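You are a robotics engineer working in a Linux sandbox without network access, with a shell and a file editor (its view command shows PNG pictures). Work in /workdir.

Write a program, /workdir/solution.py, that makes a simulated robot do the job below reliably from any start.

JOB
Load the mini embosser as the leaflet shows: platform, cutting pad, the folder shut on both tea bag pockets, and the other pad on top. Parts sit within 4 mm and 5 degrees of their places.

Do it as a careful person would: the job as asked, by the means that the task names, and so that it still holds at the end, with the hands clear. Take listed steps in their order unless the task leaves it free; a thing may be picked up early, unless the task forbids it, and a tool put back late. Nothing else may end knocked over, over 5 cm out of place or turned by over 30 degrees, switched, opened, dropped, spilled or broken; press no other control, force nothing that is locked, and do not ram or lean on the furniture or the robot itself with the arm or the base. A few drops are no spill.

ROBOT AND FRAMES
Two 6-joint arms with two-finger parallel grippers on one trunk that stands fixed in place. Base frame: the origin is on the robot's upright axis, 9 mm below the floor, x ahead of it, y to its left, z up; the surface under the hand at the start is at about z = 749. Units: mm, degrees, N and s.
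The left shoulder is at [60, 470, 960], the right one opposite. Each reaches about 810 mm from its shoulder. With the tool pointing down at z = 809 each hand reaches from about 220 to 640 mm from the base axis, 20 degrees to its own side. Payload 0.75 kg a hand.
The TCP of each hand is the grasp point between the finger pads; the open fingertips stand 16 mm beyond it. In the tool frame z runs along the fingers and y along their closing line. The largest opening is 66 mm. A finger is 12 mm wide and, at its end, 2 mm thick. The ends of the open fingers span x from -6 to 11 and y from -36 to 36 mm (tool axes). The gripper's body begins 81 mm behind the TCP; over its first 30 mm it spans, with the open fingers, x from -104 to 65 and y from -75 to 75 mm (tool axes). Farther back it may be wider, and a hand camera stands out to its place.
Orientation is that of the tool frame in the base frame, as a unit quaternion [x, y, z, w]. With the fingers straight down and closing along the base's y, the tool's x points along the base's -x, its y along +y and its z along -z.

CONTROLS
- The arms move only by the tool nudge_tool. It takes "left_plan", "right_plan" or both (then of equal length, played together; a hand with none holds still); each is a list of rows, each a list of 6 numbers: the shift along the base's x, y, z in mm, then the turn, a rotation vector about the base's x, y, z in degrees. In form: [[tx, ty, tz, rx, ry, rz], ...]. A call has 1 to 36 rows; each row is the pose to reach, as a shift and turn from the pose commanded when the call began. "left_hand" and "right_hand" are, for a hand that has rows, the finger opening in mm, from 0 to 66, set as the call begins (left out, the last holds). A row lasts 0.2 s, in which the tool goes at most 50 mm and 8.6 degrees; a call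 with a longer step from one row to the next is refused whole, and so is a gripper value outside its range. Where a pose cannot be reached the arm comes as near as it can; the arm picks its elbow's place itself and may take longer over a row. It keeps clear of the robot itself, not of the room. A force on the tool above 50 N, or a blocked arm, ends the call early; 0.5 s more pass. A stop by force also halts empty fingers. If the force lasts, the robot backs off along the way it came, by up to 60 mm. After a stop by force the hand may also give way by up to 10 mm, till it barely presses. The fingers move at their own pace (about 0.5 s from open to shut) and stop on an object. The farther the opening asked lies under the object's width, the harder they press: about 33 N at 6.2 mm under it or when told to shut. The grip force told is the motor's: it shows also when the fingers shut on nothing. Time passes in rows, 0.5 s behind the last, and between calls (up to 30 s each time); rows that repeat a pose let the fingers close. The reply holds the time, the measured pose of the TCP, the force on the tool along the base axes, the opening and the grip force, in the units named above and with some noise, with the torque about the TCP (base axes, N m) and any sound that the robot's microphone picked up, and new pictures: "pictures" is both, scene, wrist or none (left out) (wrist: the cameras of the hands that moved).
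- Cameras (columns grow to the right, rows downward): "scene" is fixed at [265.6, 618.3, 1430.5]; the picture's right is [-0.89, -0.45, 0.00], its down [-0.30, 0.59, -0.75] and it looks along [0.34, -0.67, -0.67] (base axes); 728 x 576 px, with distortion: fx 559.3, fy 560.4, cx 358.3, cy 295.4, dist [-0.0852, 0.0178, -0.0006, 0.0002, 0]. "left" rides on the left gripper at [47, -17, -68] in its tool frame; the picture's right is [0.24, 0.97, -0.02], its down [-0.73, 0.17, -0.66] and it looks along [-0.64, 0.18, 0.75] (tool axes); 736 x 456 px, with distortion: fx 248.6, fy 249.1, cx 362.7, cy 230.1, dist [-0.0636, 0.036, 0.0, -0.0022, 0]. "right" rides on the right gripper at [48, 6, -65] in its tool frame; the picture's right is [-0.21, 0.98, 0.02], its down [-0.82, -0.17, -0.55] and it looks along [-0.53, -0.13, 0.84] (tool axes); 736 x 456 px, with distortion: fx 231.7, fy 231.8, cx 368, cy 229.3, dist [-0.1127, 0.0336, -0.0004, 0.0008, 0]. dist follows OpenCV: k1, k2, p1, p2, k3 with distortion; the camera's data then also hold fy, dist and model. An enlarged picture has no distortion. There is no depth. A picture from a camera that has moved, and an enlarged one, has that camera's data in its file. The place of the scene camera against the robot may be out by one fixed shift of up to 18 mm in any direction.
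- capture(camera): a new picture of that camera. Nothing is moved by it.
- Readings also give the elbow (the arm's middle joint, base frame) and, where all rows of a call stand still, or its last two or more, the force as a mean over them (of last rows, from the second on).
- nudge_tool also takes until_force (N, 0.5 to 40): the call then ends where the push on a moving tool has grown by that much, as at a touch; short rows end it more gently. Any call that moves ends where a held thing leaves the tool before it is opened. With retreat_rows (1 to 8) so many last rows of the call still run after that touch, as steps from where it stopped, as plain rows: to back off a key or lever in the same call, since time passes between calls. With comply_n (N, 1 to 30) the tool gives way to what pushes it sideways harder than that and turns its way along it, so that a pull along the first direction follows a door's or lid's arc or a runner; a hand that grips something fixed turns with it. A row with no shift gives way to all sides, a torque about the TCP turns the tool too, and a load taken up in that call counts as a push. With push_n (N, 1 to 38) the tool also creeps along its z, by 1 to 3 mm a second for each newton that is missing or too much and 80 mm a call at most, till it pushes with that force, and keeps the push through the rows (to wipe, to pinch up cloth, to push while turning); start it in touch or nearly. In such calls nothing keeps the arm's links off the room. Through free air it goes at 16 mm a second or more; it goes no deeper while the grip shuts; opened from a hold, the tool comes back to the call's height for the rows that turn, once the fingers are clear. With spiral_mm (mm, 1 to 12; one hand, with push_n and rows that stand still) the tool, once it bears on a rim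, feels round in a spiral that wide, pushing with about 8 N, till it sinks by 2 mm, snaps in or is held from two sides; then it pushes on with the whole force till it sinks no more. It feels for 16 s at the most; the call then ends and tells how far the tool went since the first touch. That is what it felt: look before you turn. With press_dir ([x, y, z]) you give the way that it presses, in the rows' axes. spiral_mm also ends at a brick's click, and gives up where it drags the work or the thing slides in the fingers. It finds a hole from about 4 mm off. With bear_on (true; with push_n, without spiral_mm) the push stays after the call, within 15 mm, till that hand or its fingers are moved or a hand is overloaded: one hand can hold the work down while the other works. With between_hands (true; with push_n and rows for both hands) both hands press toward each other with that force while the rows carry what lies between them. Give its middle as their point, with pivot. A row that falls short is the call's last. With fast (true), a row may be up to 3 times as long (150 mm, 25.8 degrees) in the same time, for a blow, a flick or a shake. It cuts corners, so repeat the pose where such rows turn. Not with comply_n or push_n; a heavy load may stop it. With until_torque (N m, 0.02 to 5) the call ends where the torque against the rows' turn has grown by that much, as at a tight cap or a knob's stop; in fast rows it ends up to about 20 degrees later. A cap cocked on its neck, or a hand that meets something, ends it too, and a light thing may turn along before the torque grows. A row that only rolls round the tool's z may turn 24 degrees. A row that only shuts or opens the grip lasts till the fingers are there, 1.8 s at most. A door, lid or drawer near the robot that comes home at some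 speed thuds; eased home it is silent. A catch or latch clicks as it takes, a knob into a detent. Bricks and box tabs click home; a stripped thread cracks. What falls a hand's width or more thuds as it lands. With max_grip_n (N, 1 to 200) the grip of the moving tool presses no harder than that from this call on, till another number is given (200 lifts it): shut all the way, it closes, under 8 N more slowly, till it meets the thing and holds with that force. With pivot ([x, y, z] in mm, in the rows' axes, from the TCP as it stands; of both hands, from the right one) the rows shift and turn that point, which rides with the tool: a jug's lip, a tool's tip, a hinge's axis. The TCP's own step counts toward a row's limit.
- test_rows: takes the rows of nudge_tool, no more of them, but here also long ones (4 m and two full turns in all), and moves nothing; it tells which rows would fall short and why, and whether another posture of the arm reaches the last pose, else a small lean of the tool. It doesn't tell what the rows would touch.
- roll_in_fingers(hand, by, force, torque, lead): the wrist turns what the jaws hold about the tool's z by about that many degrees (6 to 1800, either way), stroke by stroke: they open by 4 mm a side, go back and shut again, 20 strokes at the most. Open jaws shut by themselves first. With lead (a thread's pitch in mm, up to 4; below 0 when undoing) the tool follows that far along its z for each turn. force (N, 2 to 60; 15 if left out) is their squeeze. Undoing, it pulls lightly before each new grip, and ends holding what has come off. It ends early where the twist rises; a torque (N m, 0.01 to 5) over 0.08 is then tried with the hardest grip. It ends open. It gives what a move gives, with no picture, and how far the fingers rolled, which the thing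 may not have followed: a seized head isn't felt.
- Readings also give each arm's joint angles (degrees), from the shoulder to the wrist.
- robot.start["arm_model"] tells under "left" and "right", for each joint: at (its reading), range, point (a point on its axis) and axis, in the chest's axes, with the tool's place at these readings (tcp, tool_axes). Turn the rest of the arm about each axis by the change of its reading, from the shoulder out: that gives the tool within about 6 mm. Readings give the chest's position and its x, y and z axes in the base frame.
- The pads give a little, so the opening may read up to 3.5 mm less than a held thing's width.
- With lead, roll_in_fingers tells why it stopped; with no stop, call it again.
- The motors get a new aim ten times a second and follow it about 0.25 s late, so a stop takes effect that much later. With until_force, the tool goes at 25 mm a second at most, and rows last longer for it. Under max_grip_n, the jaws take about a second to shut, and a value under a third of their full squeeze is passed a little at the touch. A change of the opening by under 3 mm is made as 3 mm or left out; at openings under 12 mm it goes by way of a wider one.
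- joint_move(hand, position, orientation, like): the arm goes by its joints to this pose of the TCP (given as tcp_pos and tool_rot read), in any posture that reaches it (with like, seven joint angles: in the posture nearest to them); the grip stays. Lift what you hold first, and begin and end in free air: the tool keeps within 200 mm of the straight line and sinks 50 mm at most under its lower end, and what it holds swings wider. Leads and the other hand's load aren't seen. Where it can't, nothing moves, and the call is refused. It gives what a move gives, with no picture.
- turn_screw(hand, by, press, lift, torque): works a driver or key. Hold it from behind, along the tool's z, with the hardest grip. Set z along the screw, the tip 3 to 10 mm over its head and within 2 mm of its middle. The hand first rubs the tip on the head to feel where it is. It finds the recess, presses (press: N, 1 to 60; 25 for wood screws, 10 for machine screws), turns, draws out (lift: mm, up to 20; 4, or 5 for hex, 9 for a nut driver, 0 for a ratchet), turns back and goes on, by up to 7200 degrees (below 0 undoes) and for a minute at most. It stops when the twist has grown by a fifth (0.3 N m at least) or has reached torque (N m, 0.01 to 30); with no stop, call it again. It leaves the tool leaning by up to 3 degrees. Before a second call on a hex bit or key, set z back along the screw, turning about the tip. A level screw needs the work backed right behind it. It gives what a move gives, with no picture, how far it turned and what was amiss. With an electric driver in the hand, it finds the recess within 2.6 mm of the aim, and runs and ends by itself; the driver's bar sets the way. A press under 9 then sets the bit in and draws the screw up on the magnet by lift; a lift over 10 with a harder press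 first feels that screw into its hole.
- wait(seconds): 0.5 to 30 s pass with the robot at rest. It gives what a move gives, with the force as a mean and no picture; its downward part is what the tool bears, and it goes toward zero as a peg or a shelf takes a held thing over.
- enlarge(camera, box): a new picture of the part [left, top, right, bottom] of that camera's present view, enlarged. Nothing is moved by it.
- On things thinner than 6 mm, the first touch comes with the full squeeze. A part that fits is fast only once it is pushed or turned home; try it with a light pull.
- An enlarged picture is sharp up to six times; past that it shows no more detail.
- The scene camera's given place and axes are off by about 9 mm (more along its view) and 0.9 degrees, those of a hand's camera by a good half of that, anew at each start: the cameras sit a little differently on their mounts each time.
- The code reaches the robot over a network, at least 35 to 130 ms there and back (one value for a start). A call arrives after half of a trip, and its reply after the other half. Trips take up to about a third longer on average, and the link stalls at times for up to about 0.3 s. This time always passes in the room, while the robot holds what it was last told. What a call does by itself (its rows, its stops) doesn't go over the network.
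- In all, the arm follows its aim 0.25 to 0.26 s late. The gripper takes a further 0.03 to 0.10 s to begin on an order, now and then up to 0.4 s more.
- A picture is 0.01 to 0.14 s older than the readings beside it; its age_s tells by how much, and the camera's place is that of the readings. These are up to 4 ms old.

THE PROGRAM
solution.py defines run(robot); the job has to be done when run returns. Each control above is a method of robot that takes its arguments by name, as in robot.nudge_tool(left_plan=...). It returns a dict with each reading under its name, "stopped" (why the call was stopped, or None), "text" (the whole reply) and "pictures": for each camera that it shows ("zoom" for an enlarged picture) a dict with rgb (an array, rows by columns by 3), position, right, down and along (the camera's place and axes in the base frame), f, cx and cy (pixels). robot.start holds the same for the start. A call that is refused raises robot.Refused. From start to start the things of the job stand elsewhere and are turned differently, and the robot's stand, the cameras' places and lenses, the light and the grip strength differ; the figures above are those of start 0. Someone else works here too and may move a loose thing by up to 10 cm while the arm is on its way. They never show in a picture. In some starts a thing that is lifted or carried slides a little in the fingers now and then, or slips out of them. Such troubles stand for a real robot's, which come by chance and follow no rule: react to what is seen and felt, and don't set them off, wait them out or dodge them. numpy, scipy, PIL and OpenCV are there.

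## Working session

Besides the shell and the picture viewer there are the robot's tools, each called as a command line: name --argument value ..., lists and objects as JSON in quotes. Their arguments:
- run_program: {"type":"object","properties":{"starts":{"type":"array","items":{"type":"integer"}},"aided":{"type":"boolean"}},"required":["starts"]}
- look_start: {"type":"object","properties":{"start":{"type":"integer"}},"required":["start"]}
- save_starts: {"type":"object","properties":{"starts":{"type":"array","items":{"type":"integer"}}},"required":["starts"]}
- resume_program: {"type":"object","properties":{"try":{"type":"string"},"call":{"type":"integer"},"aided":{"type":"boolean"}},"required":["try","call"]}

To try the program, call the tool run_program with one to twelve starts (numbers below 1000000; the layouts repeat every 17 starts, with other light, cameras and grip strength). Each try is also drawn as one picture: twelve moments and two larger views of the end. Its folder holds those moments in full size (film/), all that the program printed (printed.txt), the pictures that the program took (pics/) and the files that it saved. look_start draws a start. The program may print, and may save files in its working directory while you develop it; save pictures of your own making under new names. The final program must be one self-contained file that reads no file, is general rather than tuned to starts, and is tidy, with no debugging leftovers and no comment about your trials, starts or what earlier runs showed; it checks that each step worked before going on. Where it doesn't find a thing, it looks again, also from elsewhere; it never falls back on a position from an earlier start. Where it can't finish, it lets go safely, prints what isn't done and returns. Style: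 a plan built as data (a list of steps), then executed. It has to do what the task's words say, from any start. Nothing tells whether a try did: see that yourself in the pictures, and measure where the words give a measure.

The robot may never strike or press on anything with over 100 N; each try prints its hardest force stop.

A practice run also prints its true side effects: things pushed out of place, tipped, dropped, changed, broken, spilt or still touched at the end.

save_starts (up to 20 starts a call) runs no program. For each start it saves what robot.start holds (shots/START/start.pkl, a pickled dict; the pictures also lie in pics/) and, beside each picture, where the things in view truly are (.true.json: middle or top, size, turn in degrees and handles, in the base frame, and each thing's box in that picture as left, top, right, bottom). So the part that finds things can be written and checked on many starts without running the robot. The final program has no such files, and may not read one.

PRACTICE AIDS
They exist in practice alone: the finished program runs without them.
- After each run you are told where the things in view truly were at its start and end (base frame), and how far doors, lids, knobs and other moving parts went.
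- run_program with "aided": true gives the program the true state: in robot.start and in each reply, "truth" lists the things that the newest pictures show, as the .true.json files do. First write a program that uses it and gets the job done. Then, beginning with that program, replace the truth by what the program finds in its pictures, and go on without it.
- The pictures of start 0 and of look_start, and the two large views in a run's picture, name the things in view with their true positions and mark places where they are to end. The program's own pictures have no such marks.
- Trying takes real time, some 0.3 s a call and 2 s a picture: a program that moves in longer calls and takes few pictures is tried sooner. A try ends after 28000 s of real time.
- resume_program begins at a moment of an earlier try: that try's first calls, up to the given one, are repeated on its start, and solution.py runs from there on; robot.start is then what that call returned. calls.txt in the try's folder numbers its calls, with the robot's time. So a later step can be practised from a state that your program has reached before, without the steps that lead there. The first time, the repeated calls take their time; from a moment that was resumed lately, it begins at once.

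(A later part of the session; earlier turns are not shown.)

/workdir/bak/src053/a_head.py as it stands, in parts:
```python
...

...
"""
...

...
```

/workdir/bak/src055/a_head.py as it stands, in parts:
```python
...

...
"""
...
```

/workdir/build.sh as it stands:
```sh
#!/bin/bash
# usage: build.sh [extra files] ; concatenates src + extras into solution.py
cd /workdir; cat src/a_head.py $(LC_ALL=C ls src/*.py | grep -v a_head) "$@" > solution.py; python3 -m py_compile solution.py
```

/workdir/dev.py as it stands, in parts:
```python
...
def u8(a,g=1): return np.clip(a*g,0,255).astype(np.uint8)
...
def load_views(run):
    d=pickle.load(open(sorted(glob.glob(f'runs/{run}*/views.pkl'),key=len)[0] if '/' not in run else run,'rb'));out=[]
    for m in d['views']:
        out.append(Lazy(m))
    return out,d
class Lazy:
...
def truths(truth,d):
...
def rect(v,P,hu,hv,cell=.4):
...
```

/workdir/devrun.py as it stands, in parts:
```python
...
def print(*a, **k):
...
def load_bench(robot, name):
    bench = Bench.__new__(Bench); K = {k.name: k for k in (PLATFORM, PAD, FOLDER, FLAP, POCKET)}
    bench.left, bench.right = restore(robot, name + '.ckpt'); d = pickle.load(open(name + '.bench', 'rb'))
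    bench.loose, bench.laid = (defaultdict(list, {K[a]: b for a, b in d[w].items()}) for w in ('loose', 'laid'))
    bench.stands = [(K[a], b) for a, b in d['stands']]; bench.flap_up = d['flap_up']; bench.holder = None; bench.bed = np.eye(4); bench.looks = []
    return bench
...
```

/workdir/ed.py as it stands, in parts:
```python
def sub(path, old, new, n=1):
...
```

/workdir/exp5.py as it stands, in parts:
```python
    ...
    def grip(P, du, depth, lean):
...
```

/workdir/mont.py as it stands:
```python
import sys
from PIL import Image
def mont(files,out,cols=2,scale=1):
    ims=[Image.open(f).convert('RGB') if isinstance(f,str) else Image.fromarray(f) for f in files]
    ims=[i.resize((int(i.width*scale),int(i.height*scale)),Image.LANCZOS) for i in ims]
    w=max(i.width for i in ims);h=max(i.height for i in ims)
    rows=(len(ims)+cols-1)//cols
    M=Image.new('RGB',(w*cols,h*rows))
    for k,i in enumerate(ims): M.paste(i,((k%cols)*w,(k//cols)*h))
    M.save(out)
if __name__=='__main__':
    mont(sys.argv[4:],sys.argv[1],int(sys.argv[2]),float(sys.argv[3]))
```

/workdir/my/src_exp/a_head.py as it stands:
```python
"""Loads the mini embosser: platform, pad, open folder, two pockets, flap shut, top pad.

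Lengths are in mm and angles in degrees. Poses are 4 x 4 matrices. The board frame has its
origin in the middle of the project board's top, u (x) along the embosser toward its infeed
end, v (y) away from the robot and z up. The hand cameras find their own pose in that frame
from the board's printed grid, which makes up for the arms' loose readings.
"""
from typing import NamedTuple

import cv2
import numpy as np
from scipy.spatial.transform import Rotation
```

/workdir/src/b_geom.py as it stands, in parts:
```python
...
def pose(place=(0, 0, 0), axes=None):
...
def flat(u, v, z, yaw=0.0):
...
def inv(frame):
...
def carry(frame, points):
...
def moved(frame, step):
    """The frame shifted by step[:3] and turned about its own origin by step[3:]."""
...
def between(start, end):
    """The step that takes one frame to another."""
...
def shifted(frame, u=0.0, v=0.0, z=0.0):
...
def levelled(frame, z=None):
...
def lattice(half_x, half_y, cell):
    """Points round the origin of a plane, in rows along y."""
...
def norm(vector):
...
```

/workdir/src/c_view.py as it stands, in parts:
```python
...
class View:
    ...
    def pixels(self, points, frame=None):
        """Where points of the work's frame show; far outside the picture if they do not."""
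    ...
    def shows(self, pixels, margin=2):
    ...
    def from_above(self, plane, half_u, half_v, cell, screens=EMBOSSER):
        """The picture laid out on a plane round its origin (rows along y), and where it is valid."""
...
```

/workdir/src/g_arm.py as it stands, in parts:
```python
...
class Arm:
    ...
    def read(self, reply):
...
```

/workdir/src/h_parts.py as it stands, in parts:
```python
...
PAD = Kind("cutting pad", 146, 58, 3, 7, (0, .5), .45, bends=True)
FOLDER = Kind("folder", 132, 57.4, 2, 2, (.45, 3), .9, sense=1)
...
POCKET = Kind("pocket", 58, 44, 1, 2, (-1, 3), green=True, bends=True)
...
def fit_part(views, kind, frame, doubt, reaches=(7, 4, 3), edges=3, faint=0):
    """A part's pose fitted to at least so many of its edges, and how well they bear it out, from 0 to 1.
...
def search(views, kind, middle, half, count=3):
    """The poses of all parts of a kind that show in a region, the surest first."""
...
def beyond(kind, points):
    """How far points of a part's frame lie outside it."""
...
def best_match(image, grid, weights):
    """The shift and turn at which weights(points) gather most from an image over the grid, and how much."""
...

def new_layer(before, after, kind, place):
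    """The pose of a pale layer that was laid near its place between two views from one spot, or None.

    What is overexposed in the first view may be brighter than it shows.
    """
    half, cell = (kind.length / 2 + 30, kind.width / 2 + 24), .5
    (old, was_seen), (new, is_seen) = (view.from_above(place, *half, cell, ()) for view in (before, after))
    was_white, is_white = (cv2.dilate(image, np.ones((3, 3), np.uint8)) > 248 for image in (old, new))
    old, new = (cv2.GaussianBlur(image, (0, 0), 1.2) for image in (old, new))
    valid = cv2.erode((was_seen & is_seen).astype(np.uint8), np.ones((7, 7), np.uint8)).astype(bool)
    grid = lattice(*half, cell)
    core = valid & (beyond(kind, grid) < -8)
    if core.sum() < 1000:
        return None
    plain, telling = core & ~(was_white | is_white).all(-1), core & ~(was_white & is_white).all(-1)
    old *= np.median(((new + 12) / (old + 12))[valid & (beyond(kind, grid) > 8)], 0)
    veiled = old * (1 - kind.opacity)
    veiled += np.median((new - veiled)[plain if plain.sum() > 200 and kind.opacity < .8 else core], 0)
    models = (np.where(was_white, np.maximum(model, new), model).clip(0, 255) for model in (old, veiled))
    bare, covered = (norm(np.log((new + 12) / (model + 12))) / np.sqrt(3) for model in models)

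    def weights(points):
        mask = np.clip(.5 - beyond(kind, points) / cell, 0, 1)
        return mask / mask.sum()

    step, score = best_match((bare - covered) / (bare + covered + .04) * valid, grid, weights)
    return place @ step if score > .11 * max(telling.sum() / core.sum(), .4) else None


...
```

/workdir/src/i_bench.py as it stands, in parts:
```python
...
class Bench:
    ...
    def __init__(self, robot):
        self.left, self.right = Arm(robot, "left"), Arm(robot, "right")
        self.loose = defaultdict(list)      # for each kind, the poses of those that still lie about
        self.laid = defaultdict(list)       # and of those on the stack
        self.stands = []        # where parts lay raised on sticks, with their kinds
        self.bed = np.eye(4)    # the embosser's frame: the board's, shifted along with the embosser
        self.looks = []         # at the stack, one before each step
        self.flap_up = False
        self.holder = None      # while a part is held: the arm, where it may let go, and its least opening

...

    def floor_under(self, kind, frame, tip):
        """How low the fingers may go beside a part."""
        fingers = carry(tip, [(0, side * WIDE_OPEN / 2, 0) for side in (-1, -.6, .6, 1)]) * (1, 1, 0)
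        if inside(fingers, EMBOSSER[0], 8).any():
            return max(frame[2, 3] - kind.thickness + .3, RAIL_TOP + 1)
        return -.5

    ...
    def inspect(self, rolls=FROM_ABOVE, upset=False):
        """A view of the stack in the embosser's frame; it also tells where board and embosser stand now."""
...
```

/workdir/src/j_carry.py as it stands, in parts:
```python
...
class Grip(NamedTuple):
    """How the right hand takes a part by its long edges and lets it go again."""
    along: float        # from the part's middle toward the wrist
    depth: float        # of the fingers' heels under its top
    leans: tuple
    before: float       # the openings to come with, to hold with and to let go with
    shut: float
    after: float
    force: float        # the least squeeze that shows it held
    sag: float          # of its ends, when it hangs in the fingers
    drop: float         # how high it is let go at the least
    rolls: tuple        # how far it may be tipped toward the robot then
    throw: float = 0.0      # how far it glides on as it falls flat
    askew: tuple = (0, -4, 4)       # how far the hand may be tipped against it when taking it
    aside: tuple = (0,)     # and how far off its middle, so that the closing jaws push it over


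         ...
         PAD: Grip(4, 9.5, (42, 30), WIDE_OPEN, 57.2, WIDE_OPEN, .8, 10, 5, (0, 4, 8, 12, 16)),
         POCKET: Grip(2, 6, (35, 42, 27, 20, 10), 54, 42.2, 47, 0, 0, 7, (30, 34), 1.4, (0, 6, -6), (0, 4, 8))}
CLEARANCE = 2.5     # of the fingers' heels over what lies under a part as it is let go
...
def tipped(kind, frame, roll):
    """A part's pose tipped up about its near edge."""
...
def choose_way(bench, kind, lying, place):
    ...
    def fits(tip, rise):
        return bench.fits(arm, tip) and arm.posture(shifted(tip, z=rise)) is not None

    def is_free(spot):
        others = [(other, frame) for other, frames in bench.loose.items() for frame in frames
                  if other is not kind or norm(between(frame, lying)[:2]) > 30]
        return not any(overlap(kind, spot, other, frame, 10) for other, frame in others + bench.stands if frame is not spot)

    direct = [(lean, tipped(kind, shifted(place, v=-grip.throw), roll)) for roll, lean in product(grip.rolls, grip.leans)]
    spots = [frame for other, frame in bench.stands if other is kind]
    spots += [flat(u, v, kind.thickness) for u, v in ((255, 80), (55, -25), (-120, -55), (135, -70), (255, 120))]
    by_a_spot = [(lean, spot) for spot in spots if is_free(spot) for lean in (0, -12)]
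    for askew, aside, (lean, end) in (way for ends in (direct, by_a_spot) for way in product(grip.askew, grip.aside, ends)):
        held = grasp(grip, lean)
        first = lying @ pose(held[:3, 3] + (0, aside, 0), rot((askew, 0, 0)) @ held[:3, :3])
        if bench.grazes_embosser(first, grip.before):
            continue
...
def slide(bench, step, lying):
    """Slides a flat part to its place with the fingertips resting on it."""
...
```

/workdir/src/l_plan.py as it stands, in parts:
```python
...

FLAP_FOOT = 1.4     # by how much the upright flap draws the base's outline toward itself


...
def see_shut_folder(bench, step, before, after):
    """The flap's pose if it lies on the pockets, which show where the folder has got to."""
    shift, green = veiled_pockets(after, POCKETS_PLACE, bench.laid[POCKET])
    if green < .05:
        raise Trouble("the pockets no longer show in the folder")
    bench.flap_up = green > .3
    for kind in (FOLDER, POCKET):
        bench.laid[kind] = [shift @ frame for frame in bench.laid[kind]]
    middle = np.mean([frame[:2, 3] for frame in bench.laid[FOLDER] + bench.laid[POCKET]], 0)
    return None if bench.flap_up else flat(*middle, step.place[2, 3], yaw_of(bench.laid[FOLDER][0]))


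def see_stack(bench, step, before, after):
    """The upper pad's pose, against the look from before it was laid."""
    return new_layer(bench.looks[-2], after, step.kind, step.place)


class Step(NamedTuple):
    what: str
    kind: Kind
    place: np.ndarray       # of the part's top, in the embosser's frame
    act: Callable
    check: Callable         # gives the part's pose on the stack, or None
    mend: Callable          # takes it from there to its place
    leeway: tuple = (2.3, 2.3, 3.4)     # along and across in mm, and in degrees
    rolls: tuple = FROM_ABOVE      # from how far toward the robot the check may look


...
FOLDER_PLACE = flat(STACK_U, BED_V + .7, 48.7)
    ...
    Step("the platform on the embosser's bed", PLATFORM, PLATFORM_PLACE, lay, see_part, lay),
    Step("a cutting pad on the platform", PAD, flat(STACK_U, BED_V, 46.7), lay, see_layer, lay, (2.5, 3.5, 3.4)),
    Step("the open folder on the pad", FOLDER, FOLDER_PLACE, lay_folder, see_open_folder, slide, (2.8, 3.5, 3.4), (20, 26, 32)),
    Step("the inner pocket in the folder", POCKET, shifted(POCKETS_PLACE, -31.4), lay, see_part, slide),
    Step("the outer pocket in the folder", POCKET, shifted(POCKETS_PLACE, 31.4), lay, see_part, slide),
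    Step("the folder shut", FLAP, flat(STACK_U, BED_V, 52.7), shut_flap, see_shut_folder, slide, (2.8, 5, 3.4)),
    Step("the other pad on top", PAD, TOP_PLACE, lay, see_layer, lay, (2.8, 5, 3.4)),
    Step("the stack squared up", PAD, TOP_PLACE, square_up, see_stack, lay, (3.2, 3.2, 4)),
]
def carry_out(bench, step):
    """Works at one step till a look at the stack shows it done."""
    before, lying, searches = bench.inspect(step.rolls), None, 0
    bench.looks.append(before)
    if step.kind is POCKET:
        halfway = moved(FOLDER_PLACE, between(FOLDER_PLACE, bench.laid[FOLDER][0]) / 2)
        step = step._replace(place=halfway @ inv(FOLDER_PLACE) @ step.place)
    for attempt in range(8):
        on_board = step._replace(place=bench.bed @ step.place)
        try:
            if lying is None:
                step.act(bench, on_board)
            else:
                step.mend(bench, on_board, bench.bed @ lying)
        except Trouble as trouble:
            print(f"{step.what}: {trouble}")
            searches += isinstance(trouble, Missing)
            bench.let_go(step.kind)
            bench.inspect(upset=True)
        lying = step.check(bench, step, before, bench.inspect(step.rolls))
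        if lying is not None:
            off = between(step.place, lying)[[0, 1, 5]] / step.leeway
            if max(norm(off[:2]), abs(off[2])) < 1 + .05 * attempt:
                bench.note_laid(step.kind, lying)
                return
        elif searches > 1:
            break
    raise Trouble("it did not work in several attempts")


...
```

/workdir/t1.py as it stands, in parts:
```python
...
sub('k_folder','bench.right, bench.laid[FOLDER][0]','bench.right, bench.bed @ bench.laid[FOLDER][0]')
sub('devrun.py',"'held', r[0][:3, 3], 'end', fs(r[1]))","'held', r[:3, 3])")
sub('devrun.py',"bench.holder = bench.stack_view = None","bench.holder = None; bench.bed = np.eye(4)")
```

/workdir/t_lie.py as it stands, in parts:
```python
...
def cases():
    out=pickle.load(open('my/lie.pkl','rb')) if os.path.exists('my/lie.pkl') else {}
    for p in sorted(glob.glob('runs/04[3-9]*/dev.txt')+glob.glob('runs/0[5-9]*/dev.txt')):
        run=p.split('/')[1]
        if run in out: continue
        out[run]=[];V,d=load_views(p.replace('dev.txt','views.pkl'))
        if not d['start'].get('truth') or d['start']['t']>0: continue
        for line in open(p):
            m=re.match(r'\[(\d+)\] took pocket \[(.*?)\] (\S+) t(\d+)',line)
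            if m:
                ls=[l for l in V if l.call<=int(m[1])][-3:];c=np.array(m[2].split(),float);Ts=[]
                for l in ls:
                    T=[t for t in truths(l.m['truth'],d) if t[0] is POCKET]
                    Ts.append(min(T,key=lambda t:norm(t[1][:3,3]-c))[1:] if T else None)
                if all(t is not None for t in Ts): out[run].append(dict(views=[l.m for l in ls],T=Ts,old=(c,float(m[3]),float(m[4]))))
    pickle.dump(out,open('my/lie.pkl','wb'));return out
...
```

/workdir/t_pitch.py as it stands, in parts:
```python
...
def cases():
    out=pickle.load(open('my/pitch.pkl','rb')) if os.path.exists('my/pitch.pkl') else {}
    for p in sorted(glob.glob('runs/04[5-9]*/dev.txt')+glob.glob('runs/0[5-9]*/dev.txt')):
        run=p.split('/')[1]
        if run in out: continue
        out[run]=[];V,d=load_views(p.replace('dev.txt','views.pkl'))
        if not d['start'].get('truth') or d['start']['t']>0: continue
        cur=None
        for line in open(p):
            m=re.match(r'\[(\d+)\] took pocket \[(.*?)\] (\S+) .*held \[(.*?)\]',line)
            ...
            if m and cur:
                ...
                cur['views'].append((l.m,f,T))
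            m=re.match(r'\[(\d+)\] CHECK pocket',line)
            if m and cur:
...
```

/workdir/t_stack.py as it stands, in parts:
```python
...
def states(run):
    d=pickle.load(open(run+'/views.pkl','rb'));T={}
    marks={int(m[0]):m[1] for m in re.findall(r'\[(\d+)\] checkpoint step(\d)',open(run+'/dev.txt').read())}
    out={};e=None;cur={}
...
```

```bash
cd /workdir && python3 tf.py 057_start42 0 20; cat runs/057_start42/dev.txt | cut -c1-120; python3 tj.py 055_start39 50 84 cutting;  python3 tj.py 055_start39 220 302 cutting
```

```text
1 66 [16, 73, 47] 0 0 94 ; 2 44 [16, 73, 47] 0 0 94 ; 6 30 [16, 73, 47] 0 0 94 ; 7 22 [16, 73, 47] 0 0 94 ; 8 16 [16, 73, 47] 0 0 94 ; 9 16 [17, 71, 47] 1 0 16 ; 10 16 [15, 73, 47] 0 0 19 ; 11 16 [15, 74, 47] 0 0 0 ; 14 66 [15, 74, 47] 0 0 0 ; 
[11] !! None ['heard: thud']
[14] CHECK flap [14.  73.2 52.7] 2.3 t0 TRUE[15. 74. 51.]  t -0.0  TRUE[15. 74. 47.] 0.0 t0 
[14] checkpoint step6
[14] cpu 2.600240704
50 66.1 0.1 h 225 -100 17 T 221 -99 11 t0  ; 52 66.1 0.0 h 224 -99 4 T 221 -99 11 t0  ; 53 66.1 0.1 h 224 -99 2 T 221 -99 11 t0  ; 54 55.4 2.1 h 224 -100 1 T 220 -99 13 t1 STOP ; 55 65.5 0.1 h 224 -100 1 T 220 -99 11 t0  ; 56 65.5 0.0 h 224 -100 2 T 220 -99 11 t0  ; 57 55.6 2.5 h 224 -100 2 T 220 -100 12 t3  ; 58 66.1 0.1 h 224 -100 2 T 220 -98 11 t0  ; 59 55.4 1.7 h 224 -100 2 T 219 -99 12 t4  ; 60 55.4 1.9 h 224 -100 2 T 219 -99 12 t4  ; 61 55.4 2.3 h 226 -100 32 T 221 -100 42 t4  ; 62 55.4 1.9 h 42 -30 63 T 37 -30 73 t4  ; 63 55.4 2.2 h 27 75 62 T 21 75 72 t4  ; 64 55.4 2.0 h 19 75 53 T 13 76 63 t4  ; 66 55.4 2.5 h 18 76 45 T 12 75 55 t4  ; 67 55.4 2.0 h 18 75 46 T 12 73 55 t4  ; 68 66.1 0.1 h 18 75 47 T 12 74 45 t0  ; 69 66.1 0.1 h 27 75 73 T 12 74 45 t0  ; 70 66.1 0.0 h 27 66 112 T 12 74 45 t0  ; 71 66.1 0.0 h 37 76 118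 T 12 74 45 t0  ; 72 66.1 0.1 h 17 73 71 T 12 74 45 t0  ; 73 66.1 0.0 h 17 74 62 T 12 74 45 t0  ; 75 66.1 0.0 h 16 76 52 T 12 74 45 t0  ; 76 66.1 0.0 h 17 73 50 T 12 74 45 t0  ; 78 66.1 0.1 h 17 73 43 T 12 74 45 t0  ; 79 66.1 0.0 h 16 75 45 T 12 74 45 t0  ; 80 66.1 0.0 h 17 74 43 T 12 74 45 t0  ; 81 58.0 2.7 h 17 74 43 T 11 72 45 t0 STOP ; 82 56.5 2.3 h 18 73 42 T 12 72 47 t0 STOP ; 83 56.0 0.1 h 18 72 66 T 12 73 45 t0  ; 84 56.0 0.1 h 17 73 53 T 12 73 45 t0  ; 
220 66.1 0.1 h 224 4 16 T 220 4 11 t0  ; 222 66.1 0.1 h 224 5 3 T 220 4 11 t0  ; 223 66.1 0.1 h 225 4 1 T 220 4 11 t0  ; 224 66.1 0.1 h 225 2 0 T 220 4 11 t0  ; 225 66.1 0.1 h 225 3 2 T 220 4 11 t0  ; 226 55.6 2.4 h 223 4 4 T 219 5 15 t3  ; 227 65.5 0.1 h 223 4 4 T 218 5 11 t0  ; 228 65.5 0.0 h 224 3 2 T 218 5 11 t0  ; 229 55.6 2.5 h 225 3 1 T 218 4 12 t0  ; 230 65.5 0.0 h 225 3 1 T 218 3 11 t0  ; 231 65.5 0.0 h 224 4 2 T 218 3 11 t0  ; 232 55.6 2.1 h 224 5 3 T 217 6 11 t1  ; 233 55.4 1.8 h 224 5 3 T 216 6 8 t0  ; 234 54.9 0.0 h 224 5 32 T 216 9 11 t1  ; 235 54.9 0.1 h 223 5 29 T 216 9 11 t1  ; 236 54.9 0.2 h 224 5 12 T 216 9 11 t1  ; 237 65.9 0.0 h 224 6 12 T 216 9 11 t1  ; 238 65.9 0.0 h 241 4 46 T 216 9 11 t1  ; 239 65.9 0.1 h 241 4 46 T 216 9 11 t1  ; 240 65.9 0.2 h 241 4 46 T 216 9 11 t1  ; 241 65.9 0.1 h 241 4 46 T 216 9 11 t1  ; 242 65.9 0.1 h 242 -7 110 T 216 9 11 t1  ; 243 65.9 0.2 h 35 77 121 T 12 73 45 t0  ; 244 65.9 0.1 h 38 77 117 T 12 73 45 t0  ; 245 65.9 0.0 h 239 5 70 T 216 9 11 t1  ; 246 65.9 0.1 h 219 9 37 T 216 9 11 t1  ; 247 65.9 0.0 h 219 9 27 T 216 9 11 t1  ; 249 65.9 0.1 h 219 9 15 T 216 9 11 t1  ; 251 65.9 0.0 h 221 11 2 T 216 9 11 t1  ; 252 65.9 0.0 h 221 8 0 T 216 9 11 t1  ; 253 65.9 0.0 h 221 8 1 T 216 9 11 t1  ; 254 57.8 3.2 h 221 8 1 T 217 9 11 t1  ; 255 56.9 0.2 h 222 7 31 T 217 8 11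 t1 STOP ; 256 56.9 0.0 h 221 6 25 T 217 8 11 t1  ; 257 56.9 0.0 h 220 9 13 T 217 8 11 t1  ; 258 65.9 0.1 h 221 10 12 T 217 8 11 t1  ; 259 65.9 0.0 h 238 9 45 T 217 8 11 t1  ; 260 65.9 0.1 h 238 9 45 T 217 8 11 t1  ; 261 65.9 0.1 h 238 9 45 T 217 8 11 t1  ; 262 65.9 0.0 h 238 9 45 T 217 8 11 t1  ; 263 65.9 0.1 h 239 -4 109 T 217 8 11 t1  ; 264 65.9 0.1 h 36 77 123 T 12 73 45 t0  ; 265 65.9 0.0 h 36 77 119 T 12 73 45 t0  ; 266 65.9 0.1 h 237 8 67 T 217 8 11 t1  ; 267 65.9 0.1 h 220 7 37 T 217 8 11 t1  ; 268 65.9 0.0 h 220 7 26 T 217 8 11 t1  ; 270 65.9 0.0 h 221 9 16 T 217 8 11 t1  ; 271 65.9 0.0 h 221 8 16 T 217 8 11 t1  ; 273 65.9 0.0 h 221 7 2 T 217 8 11 t1  ; 274 65.9 0.1 h 222 9 0 T 217 8 11 t1  ; 275 65.9 0.1 h 221 7 0 T 217 8 11 t1  ; 276 65.9 0.1 h 220 7 2 T 217 8 11 t1  ; 277 57.8 3.2 h 220 7 2 T 217 7 11 t1  ; 278 56.0 0.1 h 220 5 33 T 216 6 11 t1 STOP ; 279 56.0 0.0 h 220 5 26 T 216 6 11 t1  ; 280 56.0 0.1 h 221 9 13 T 216 6 11 t1  ; 281 65.9 0.1 h 222 9 12 T 216 6 11 t1  ; 282 65.9 0.0 h 238 7 44 T 216 6 11 t1  ; 283 65.9 0.0 h 238 7 44 T 216 6 11 t1  ; 284 65.9 0.0 h 238 7 44 T 216 6 11 t1  ; 285 65.9 0.0 h 238 7 44 T 216 6 11 t1  ; 286 65.9 0.1 h 239 -5 110 T 216 6 11 t1  ; 287 65.9 0.1 h 36 76 126 T 12 73 45 t0  ; 288 65.9 0.1 h 36 77 117 T 12 73 45 t0  ; 289 65.9 0.2 h 234 6 66 T 216 6 11 t1  ; 290 65.9 0.2 h 222 6 37 T 216 6 11 t1  ; 291 65.9 0.0 h 219 6 26 T 216 6 11 t1  ; 293 65.9 0.0 h 219 6 17 T 216 6 11 t1  ; 295 65.9 0.1 h 221 7 3 T 216 6 11 t1  ; 296 65.9 0.1 h 221 5 1 T 216 6 11 t1  ; 297 65.9 0.0 h 220 6 2 T 216 6 11 t1  ; 298 57.8 2.9 h 220 5 2 T 216 6 11 t1  ; 299 58.0 3.8 h 220 5 32 T 216 6 32 t2  ; 300 58.0 2.5 h 42 -32 71 T 38 -33 71 t2  ; 301 58.0 2.4 h 25 76 73 T 21 76 74 t2  ; 302 58.0 3.2 h 19 75 62 T 15 75 62 t2  ; 
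```

```bash
cd /workdir && cat > x.py <<'E'
import glob,re
from collections import Counter
for kind in ('cutting pad','pocket','platform'):
  S=Counter();L=[]
  for p in sorted(glob.glob('runs/05*/dev.txt')):
    ls=open(p).read().splitlines()
    for i,l in enumerate(ls):
        m=re.match(r'\[(\d+)\] took '+kind+r' \[(.*?)\].*open (\S+) (\S+) held \[(.*?)\]',l)
        if m:
            nxt=[x for x in ls[i+1:] if 'PRINT' in x or 'CHECK' in x or 'took' in x][:1]
            bad=bool(nxt) and 'PRINT' in nxt[0];z=float(m[2].split()[2])
            S[('stack' if z>30 else 'board' if z<5 else 'sticks',round(float(m[3])),bad)]+=1
            if bad: L.append((p[5:16].replace('start',''),m[1],m[3],m[4],m[5].split()[2]))
  print(kind,sorted(S.items()));print(L)
E
python3 x.py
```

```text
cutting pad [(('stack', 58, False), 1), (('stack', 58, True), 2), (('sticks', 55, False), 1), (('sticks', 55, True), 1), (('sticks', 56, False), 5), (('sticks', 56, True), 1), (('sticks', 58, False), 46), (('sticks', 58, True), 6)]
[('054_34', '71', '58.0', '2.4', '-4.96'), ('054_34', '277', '58.0', '2.6', '-6.11'), ('054_34', '301', '58.0', '3.0', '-7.42'), ('054_38', '179', '55.6', '2.4', '-5.37'), ('054_41', '99', '57.7', '3.7', '1.27'), ('055_39', '81', '58.0', '2.7', '0.43'), ('055_39', '233', '55.4', '1.8', '-4.71'), ('055_39', '254', '57.8', '3.2', '-5.66'), ('055_39', '277', '57.8', '3.2', '-4.78'), ('055_45', '200', '57.7', '3.2', '-5.88')]
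pocket [(('board', 42, False), 2), (('board', 42, True), 1), (('board', 43, False), 1), (('sticks', 41, False), 2), (('sticks', 42, False), 44), (('sticks', 42, True), 1), (('sticks', 43, True), 1), (('sticks', 44, False), 1)]
[('050_27', '190', '42.5', '1.8', '-1.82'), ('055_42', '164', '42.9', '6.0', '-3.52'), ('055_42', '188', '42.2', '0.1', '-2.89')]
platform [(('sticks', 57, False), 40), (('sticks', 58, False), 8)]
[]
```

```bash
cd /workdir && cat > t_fold2.py <<'E'
from dev import *
import re,os
def cases():
    out=pickle.load(open('my/fold2.pkl','rb')) if os.path.exists('my/fold2.pkl') else {}
    for p in sorted(glob.glob('runs/04[58]*/dev.txt')+glob.glob('runs/0[5-9]*/dev.txt')):
        run=p.split('/')[1]
        if run in out: continue
        out[run]=[];V,d=load_views(p.replace('dev.txt','views.pkl'));step=0;ref={};first={}
        if not d['start'].get('truth') or d['start']['t']>0: continue
        for line in open(p):
            m=re.match(r'\[(\d+)\] checkpoint step(\d)',line)
            if m:
                step=int(m[2]);ref[step]=l.m;n=next((x for x in V if x.call>int(m[1])),None);first[step]=n and n.m
                if step==3 and n: out[run].append(dict(step=2,ref=ref[2],view=n.m,T=[(t[0].name,*t[1:]) for t in truths(n.m['truth'],d) if t[1][2,3]>35]))
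            m=re.match(r'\[(\d+)\] CHECK',line)
            if m:
                l=[l for l in V if l.call==int(m[1])][0]
                if step>=3: out[run].append(dict(step=step,ref=ref[2],open=first[3],view=l.m,T=[(t[0].name,*t[1:]) for t in truths(l.m['truth'],d) if t[1][2,3]>35]))
    pickle.dump(out,open('my/fold2.pkl','wb'));return out
C=cases()
E
cat > x.py <<'E'
from t_fold2 import *
ims=[]
for run in ('055_start39','055_start32','055_start34','054_start37'):
    cs=C[run]
    for m,z in ((cs[0]['ref'],48.7),([c for c in cs if c['step']==4][-1]['view'],48.7),([c for c in cs if c['step']==5][-1]['view'],52.7)):
        ims.append(u8(255*(rect(Lazy(m)(),flat(15,75,z),88,48,.4)/255)**1.2))
mont(ims,'my/a.png',3,1)
E
python3 x.py
```

```text
(no output)
```

View /workdir/my/a.png

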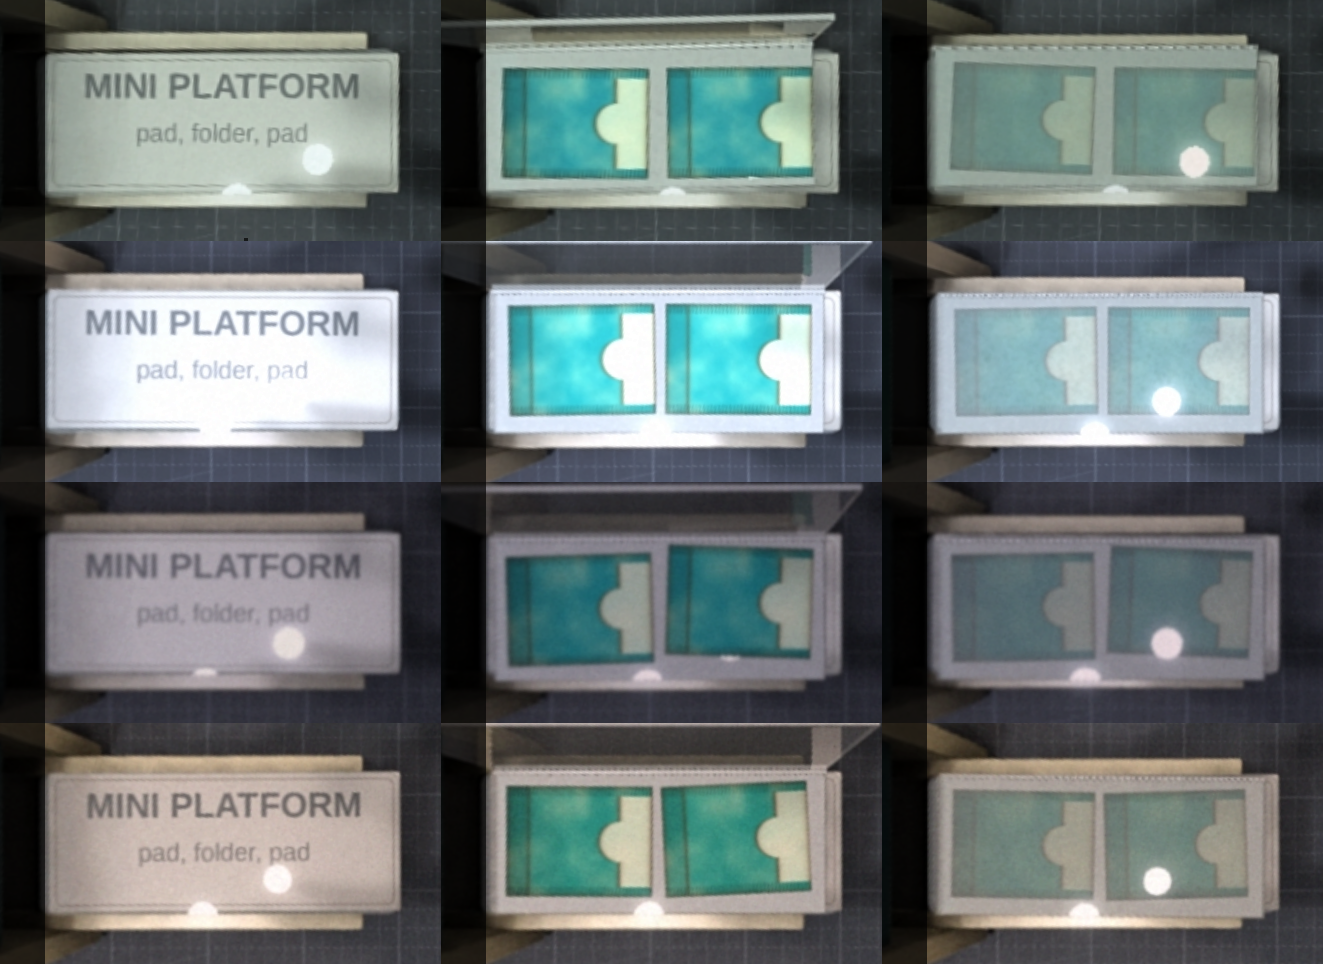

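```bash
cd /workdir && cat > t_land.py <<'E'
import glob,re,sys,numpy as np
np.set_printoptions(precision=2,suppress=True,linewidth=200)
R=[]
for pat in sys.argv[1:]:
  for p in sorted(glob.glob(f'runs/{pat}*/dev.txt')):
    step=0;F=None;fresh=False;hand=None
    for l in open(p):
        m=re.search(r'checkpoint step(\d)',l)
        if m: step=int(m[1])
        m=re.search(r'CHECK folder \[(.*?)\] (\S+)',l)
        if m: F=np.r_[np.array(m[1].split(),float)[:2]-(15,75.7),float(m[2])]
        if 'took pocket' in l: fresh=True;tilt=float(re.search(r' t(\d+)',l)[1])
        if 'PRINT' in l: fresh=False
        m=re.search(r'droop 0 \[(.*?)\] (\S+) t\d+ TRUE\[(.*?)\] (\S+) t(\d+)',l)
        if m: hand=np.r_[np.array(m[3].split(),float)-np.array(m[1].split(),float),float(m[5])]
        m=re.search(r'CHECK pocket \[(.*?)\] (\S+)',l)
        if m and fresh and F is not None:
            fresh=False;e=np.r_[np.array(m[1].split(),float)[:2]-(15+31.4*(2*step-7),75),float(m[2])]-F/2
            R.append((int(p[5:8]),int(p.split('start')[1].split('/')[0]),step,*e,*hand,tilt))
R=np.array(R);ok=(R[:,8]<8)&(abs(R[:,5])<6.5)
for s in(3,4):
    X=R[ok&(R[:,2]==s)];print(s,len(X),X[:,3:].mean(0),X[:,3:].std(0))
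print(np.corrcoef(R[ok][:,3:].T)[:3]);print(R[(np.hypot(R[:,3],R[:,4]-.7)>3)|(abs(R[:,5]-.7)>4)])
E
python3 t_land.py 045 048 05
```

```text
3 33 [-0.13  0.65  0.77  0.05 -2.61  3.84 30.09  1.94] [1.56 1.19 1.65 1.13 0.53 0.75 1.78 4.73]
4 33 [-0.2   1.2   0.83  0.02 -2.75  3.58 29.39  2.06] [1.12 1.34 1.61 0.65 0.78 1.08 2.81 5.01]
[[ 1.   -0.19 -0.17  0.63  0.19 -0.08  0.07 -0.29]
 [-0.19  1.    0.12  0.05 -0.02 -0.06  0.16  0.15]
 [-0.17  0.12  1.    0.02 -0.11  0.29 -0.12  0.14]]
[[45.   13.    3.   -0.6   3.65  3.6   0.   -3.    4.7  30.    0.  ]
 [45.   16.    3.   -3.25  1.    0.3  -2.2  -2.4   2.3  31.   14.  ]
 [54.   34.    3.   -0.05 -0.05 -6.7  -0.4  -4.2   7.4  30.    0.  ]
 [54.   35.    3.   -5.25  0.7  -4.1  -4.1  -3.2   4.   31.   11.  ]
 [54.   41.    4.   -2.3   4.4   3.6  -0.1  -2.    5.   32.    0.  ]
 [54.   42.    3.    2.3  -3.3   7.65  2.1  -1.2   4.1  28.    0.  ]
 [55.   34.    4.    0.4   4.25 -1.9   0.4  -3.3   2.4  30.    0.  ]
 [55.   43.    4.    2.95  1.35 -3.85  0.7  -2.2   3.5  35.    0.  ]]
```

```bash
cd /workdir && cat > x.py <<'E'
from t_fold2 import *
import multiprocessing as mp
def end_profile(v,place):
    # step across the outer end, for shifts of -9..9
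    im,ok=v.from_above(place@pose((66,0,0)),11,26,.25,());im=cv2.GaussianBlur(np.log(im+12),(0,0),1.5)
    return im
def job(a):
    run,c=a;T=[t[1] for t in c['T'] if t[0]=='folder']
    if not T or norm(T[0][:2,3]-(15,75))>12: return None
    T=T[0];v=Lazy(c['view'])();ref=Lazy(c['ref'])();z=52.7 if c['step']==5 else 48.7;place=flat(15,75.7,z);out=[]
    pockets=[t[1] for t in c['T'] if t[0]=='pocket']
    f,s=fit_part([v],FOLDER._replace(sense=0),shifted(place,*(T[:2,3]-place[:2,3])*.5),(3,3,.1,0,0,2,0),(7,4,3),2);out+=list(between(T,f)[[0,1,5]])
    keep=v.clear.copy()
    for p in pockets:
        m=np.zeros(v.clear.shape,np.uint8);cv2.fillConvexPoly(m,v.pixels(carry(levelled(p,49.7),[(30,23,0),(-30,23,0),(-30,-23,0),(30,-23,0)])).astype(np.int32),1);v.clear&=m==0
    f=nl(ref,v,FOLDER,place);out+=list(between(T,f)[[0,1,5]])
    return run,c['view']['call'],c['step'],np.array(out)
def nl(before, after, kind, place):
    half, cell = (kind.length / 2 + 30, kind.width / 2 + 24), .5
    (old, was_seen), (new, is_seen) = (view.from_above(place, *half, cell, ()) for view in (before, after))
    old, new = (cv2.GaussianBlur(image, (0, 0), 1.2) for image in (old, new))
    valid = was_seen & is_seen
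    grid = lattice(*half, cell)
    core = valid & (beyond(kind, grid) < -2)
    old *= np.median(((new + 12) / (old + 12))[valid & (beyond(kind, grid) > 8)], 0)
    veiled = old * (1 - kind.opacity)
    veiled += np.median((new - veiled)[core], 0)
    bare, covered = (norm(np.log((new + 12) / (model.clip(0,255) + 12))) / np.sqrt(3) for model in (old,veiled))
    def weights(points):
        mask = np.clip(.5 - beyond(kind, points) / cell, 0, 1)
        return mask / mask.sum()
    step, score = best_match((bare - covered) / (bare + covered + .04) * valid, grid, weights)
    return place @ step
J=[(run,c) for run,cs in C.items() for c in cs if c['step']<6 and run>'048']
R=[r for r in mp.Pool(2).map(job,J) if r]
for s in(2,3,4,5):
    X=np.array([r[3] for r in R if r[2]==s]);print(s,len(X),np.median(X,0),X.std(0),np.percentile(abs(X-np.median(X,0)),90,axis=0))
E
time python3 x.py
```

```text
2 30 [-0.52  1.11  0.04  0.15  0.38  0.  ] [0.74 1.09 0.88 0.89 0.83 0.43] [1.01 1.62 1.56 1.58 0.95 0.75]
3 44 [-0.53  1.59  0.04  0.36  0.36  0.12] [0.69 1.02 0.8  0.77 1.27 0.51] [1.02 1.98 1.32 1.44 1.05 0.63]
4 44 [-0.46  1.75 -0.03  0.13  0.42  0.  ] [0.73 1.12 0.99 1.02 2.5  0.43] [1.23 2.29 1.44 1.62 1.59 0.75]
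5 34 [-0.99  0.45  0.39  1.81  0.13  0.25] [0.94 2.21 2.04 1.29 0.56 0.8 ] [1.39 3.67 4.33 1.91 0.81 0.67]
real	0m47.106s
user	1m16.690s
sys	0m1.512s
```

```bash
cd /workdir && python3 - <<'E'
from ed import *
sub('h_','def new_layer(before, after, kind, place):','def new_layer(before, after, kind, place, pockets=()):')
sub('h_','''    What is overexposed in the first view may be brighter than it shows.
''','''    What is overexposed in the first view may be brighter than it shows. Pockets may hide much of the layer.
''')
sub('h_','''    core = valid & (beyond(kind, grid) < -8)
''','''    for pocket in pockets:
        valid &= beyond(POCKET, carry(inv(pocket) @ place, grid)) > 1.5
    core = valid & (beyond(kind, grid) < (-1 if pockets else -8))
''')
sub('j_','''    throw: float = 0.0      # how far it glides on as it falls flat''','''    throw: tuple = (0, 0)      # how far it glides on and turns as it falls flat''')
sub('j_','(30, 34), 1.4,','(30, 34), (2.4, .8),')
sub('j_','''    direct = [(lean, tipped(kind, shifted(place, v=-grip.throw), roll)) for roll, lean in product(grip.rolls, grip.leans)]''',
'''    short = place @ flat(0, -grip.throw[0], 0, -grip.throw[1])
    direct = [(lean, tipped(kind, short, roll)) for roll, lean in product(grip.rolls, grip.leans)]''')
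sub('l_','''FLAP_FOOT = 1.4     # by how much the upright flap draws the base's outline toward itself
''','''FLAP_FOOT = 1.2     # by how much the upright flap draws the base's outline toward itself
PAST_THE_FLAP = (20, 26, 32)    # from how far toward the robot the open folder is looked at
''')
sub('l_','''class Step(NamedTuple):''','''def slide_pocket(bench, step, lying):
    """Slides a pocket to its place and notes how far the slippery folder has come along."""
    slide(bench, step, lying)
    place, was = inv(bench.bed) @ step.place, inv(bench.bed) @ lying
    folder, drag = bench.laid[FOLDER][0], place @ inv(was)
    pockets = [place, *(shift @ pocket for pocket in bench.laid[POCKET] for shift in (np.eye(4), drag))]
    seen = new_layer(bench.looks[FOLDER][0], bench.inspect(PAST_THE_FLAP), FOLDER, FOLDER_PLACE, pockets)
    if seen is not None:
        came, whole = (between(folder, other)[[0, 1, 5]] for other in (shifted(seen, v=-FLAP_FOOT), drag @ folder))
        if came @ whole > whole @ whole / 2:
            bench.note_shift(drag)


class Step(NamedTuple):''')
sub('l_','''    for kind in (FOLDER, POCKET):
        bench.laid[kind] = [shift @ frame for frame in bench.laid[kind]]
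''','''    bench.note_shift(shift)
''')
sub('l_','bench.looks[-2]','bench.looks[PAD][-2]')
sub('l_','bench.looks.append(before)','bench.looks[step.kind].append(before)')
sub('l_','''        halfway = moved(FOLDER_PLACE, between(FOLDER_PLACE, bench.laid[FOLDER][0]) / 2)
        step = step._replace(place=halfway @ inv(FOLDER_PLACE) @ step.place)''','''        likeliest = moved(FOLDER_PLACE, .75 * between(FOLDER_PLACE, bench.laid[FOLDER][0]))
        step = step._replace(place=likeliest @ inv(FOLDER_PLACE) @ step.place)''')
sub('l_','lay, see_layer, lay, (2.5, 3.5, 3.4)','lay, see_layer, lay, (3.3, 4.5, 3.8)')
sub('l_','(2.8, 3.5, 3.4), (20, 26, 32))','(3, 3.5, 3.4), PAST_THE_FLAP)')
sub('l_','-31.4), lay, see_part, slide)','-31.4), lay, see_part, slide_pocket, (3, 3, 4.1))')
sub('l_',' 31.4), lay, see_part, slide)',' 31.4), lay, see_part, slide_pocket, (3, 3, 4.1))')
sub('l_','shut_flap, see_shut_folder, slide, (2.8, 5, 3.4)','shut_flap, see_shut_folder, slide, (2, 5, 3.4)')
sub('l_','lay, see_layer, lay, (2.8, 5, 3.4)','lay, see_layer, lay, (3.3, 5, 3.8)')
sub('l_','see_stack, lay, (3.2, 3.2, 4)','see_stack, lay, (3.5, 3.5, 4.2)')
sub('i_','self.looks = []         # at the stack, one before each step','self.looks = defaultdict(list)      # at the stack, one before each step with that kind')
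sub('i_','''    def floor_under(''','''    def note_shift(self, shift):
        """The folder has moved, with the pockets in it."""
        for kind in (FOLDER, POCKET):
            self.laid[kind] = [shift @ frame for frame in self.laid[kind]]

    def floor_under(''')
sub('devrun.py','bench.looks = []','bench.looks = defaultdict(list)')
E
./build.sh devlog.py devrun.py; cp -r src bak/src058
```

```text
(no output)
```

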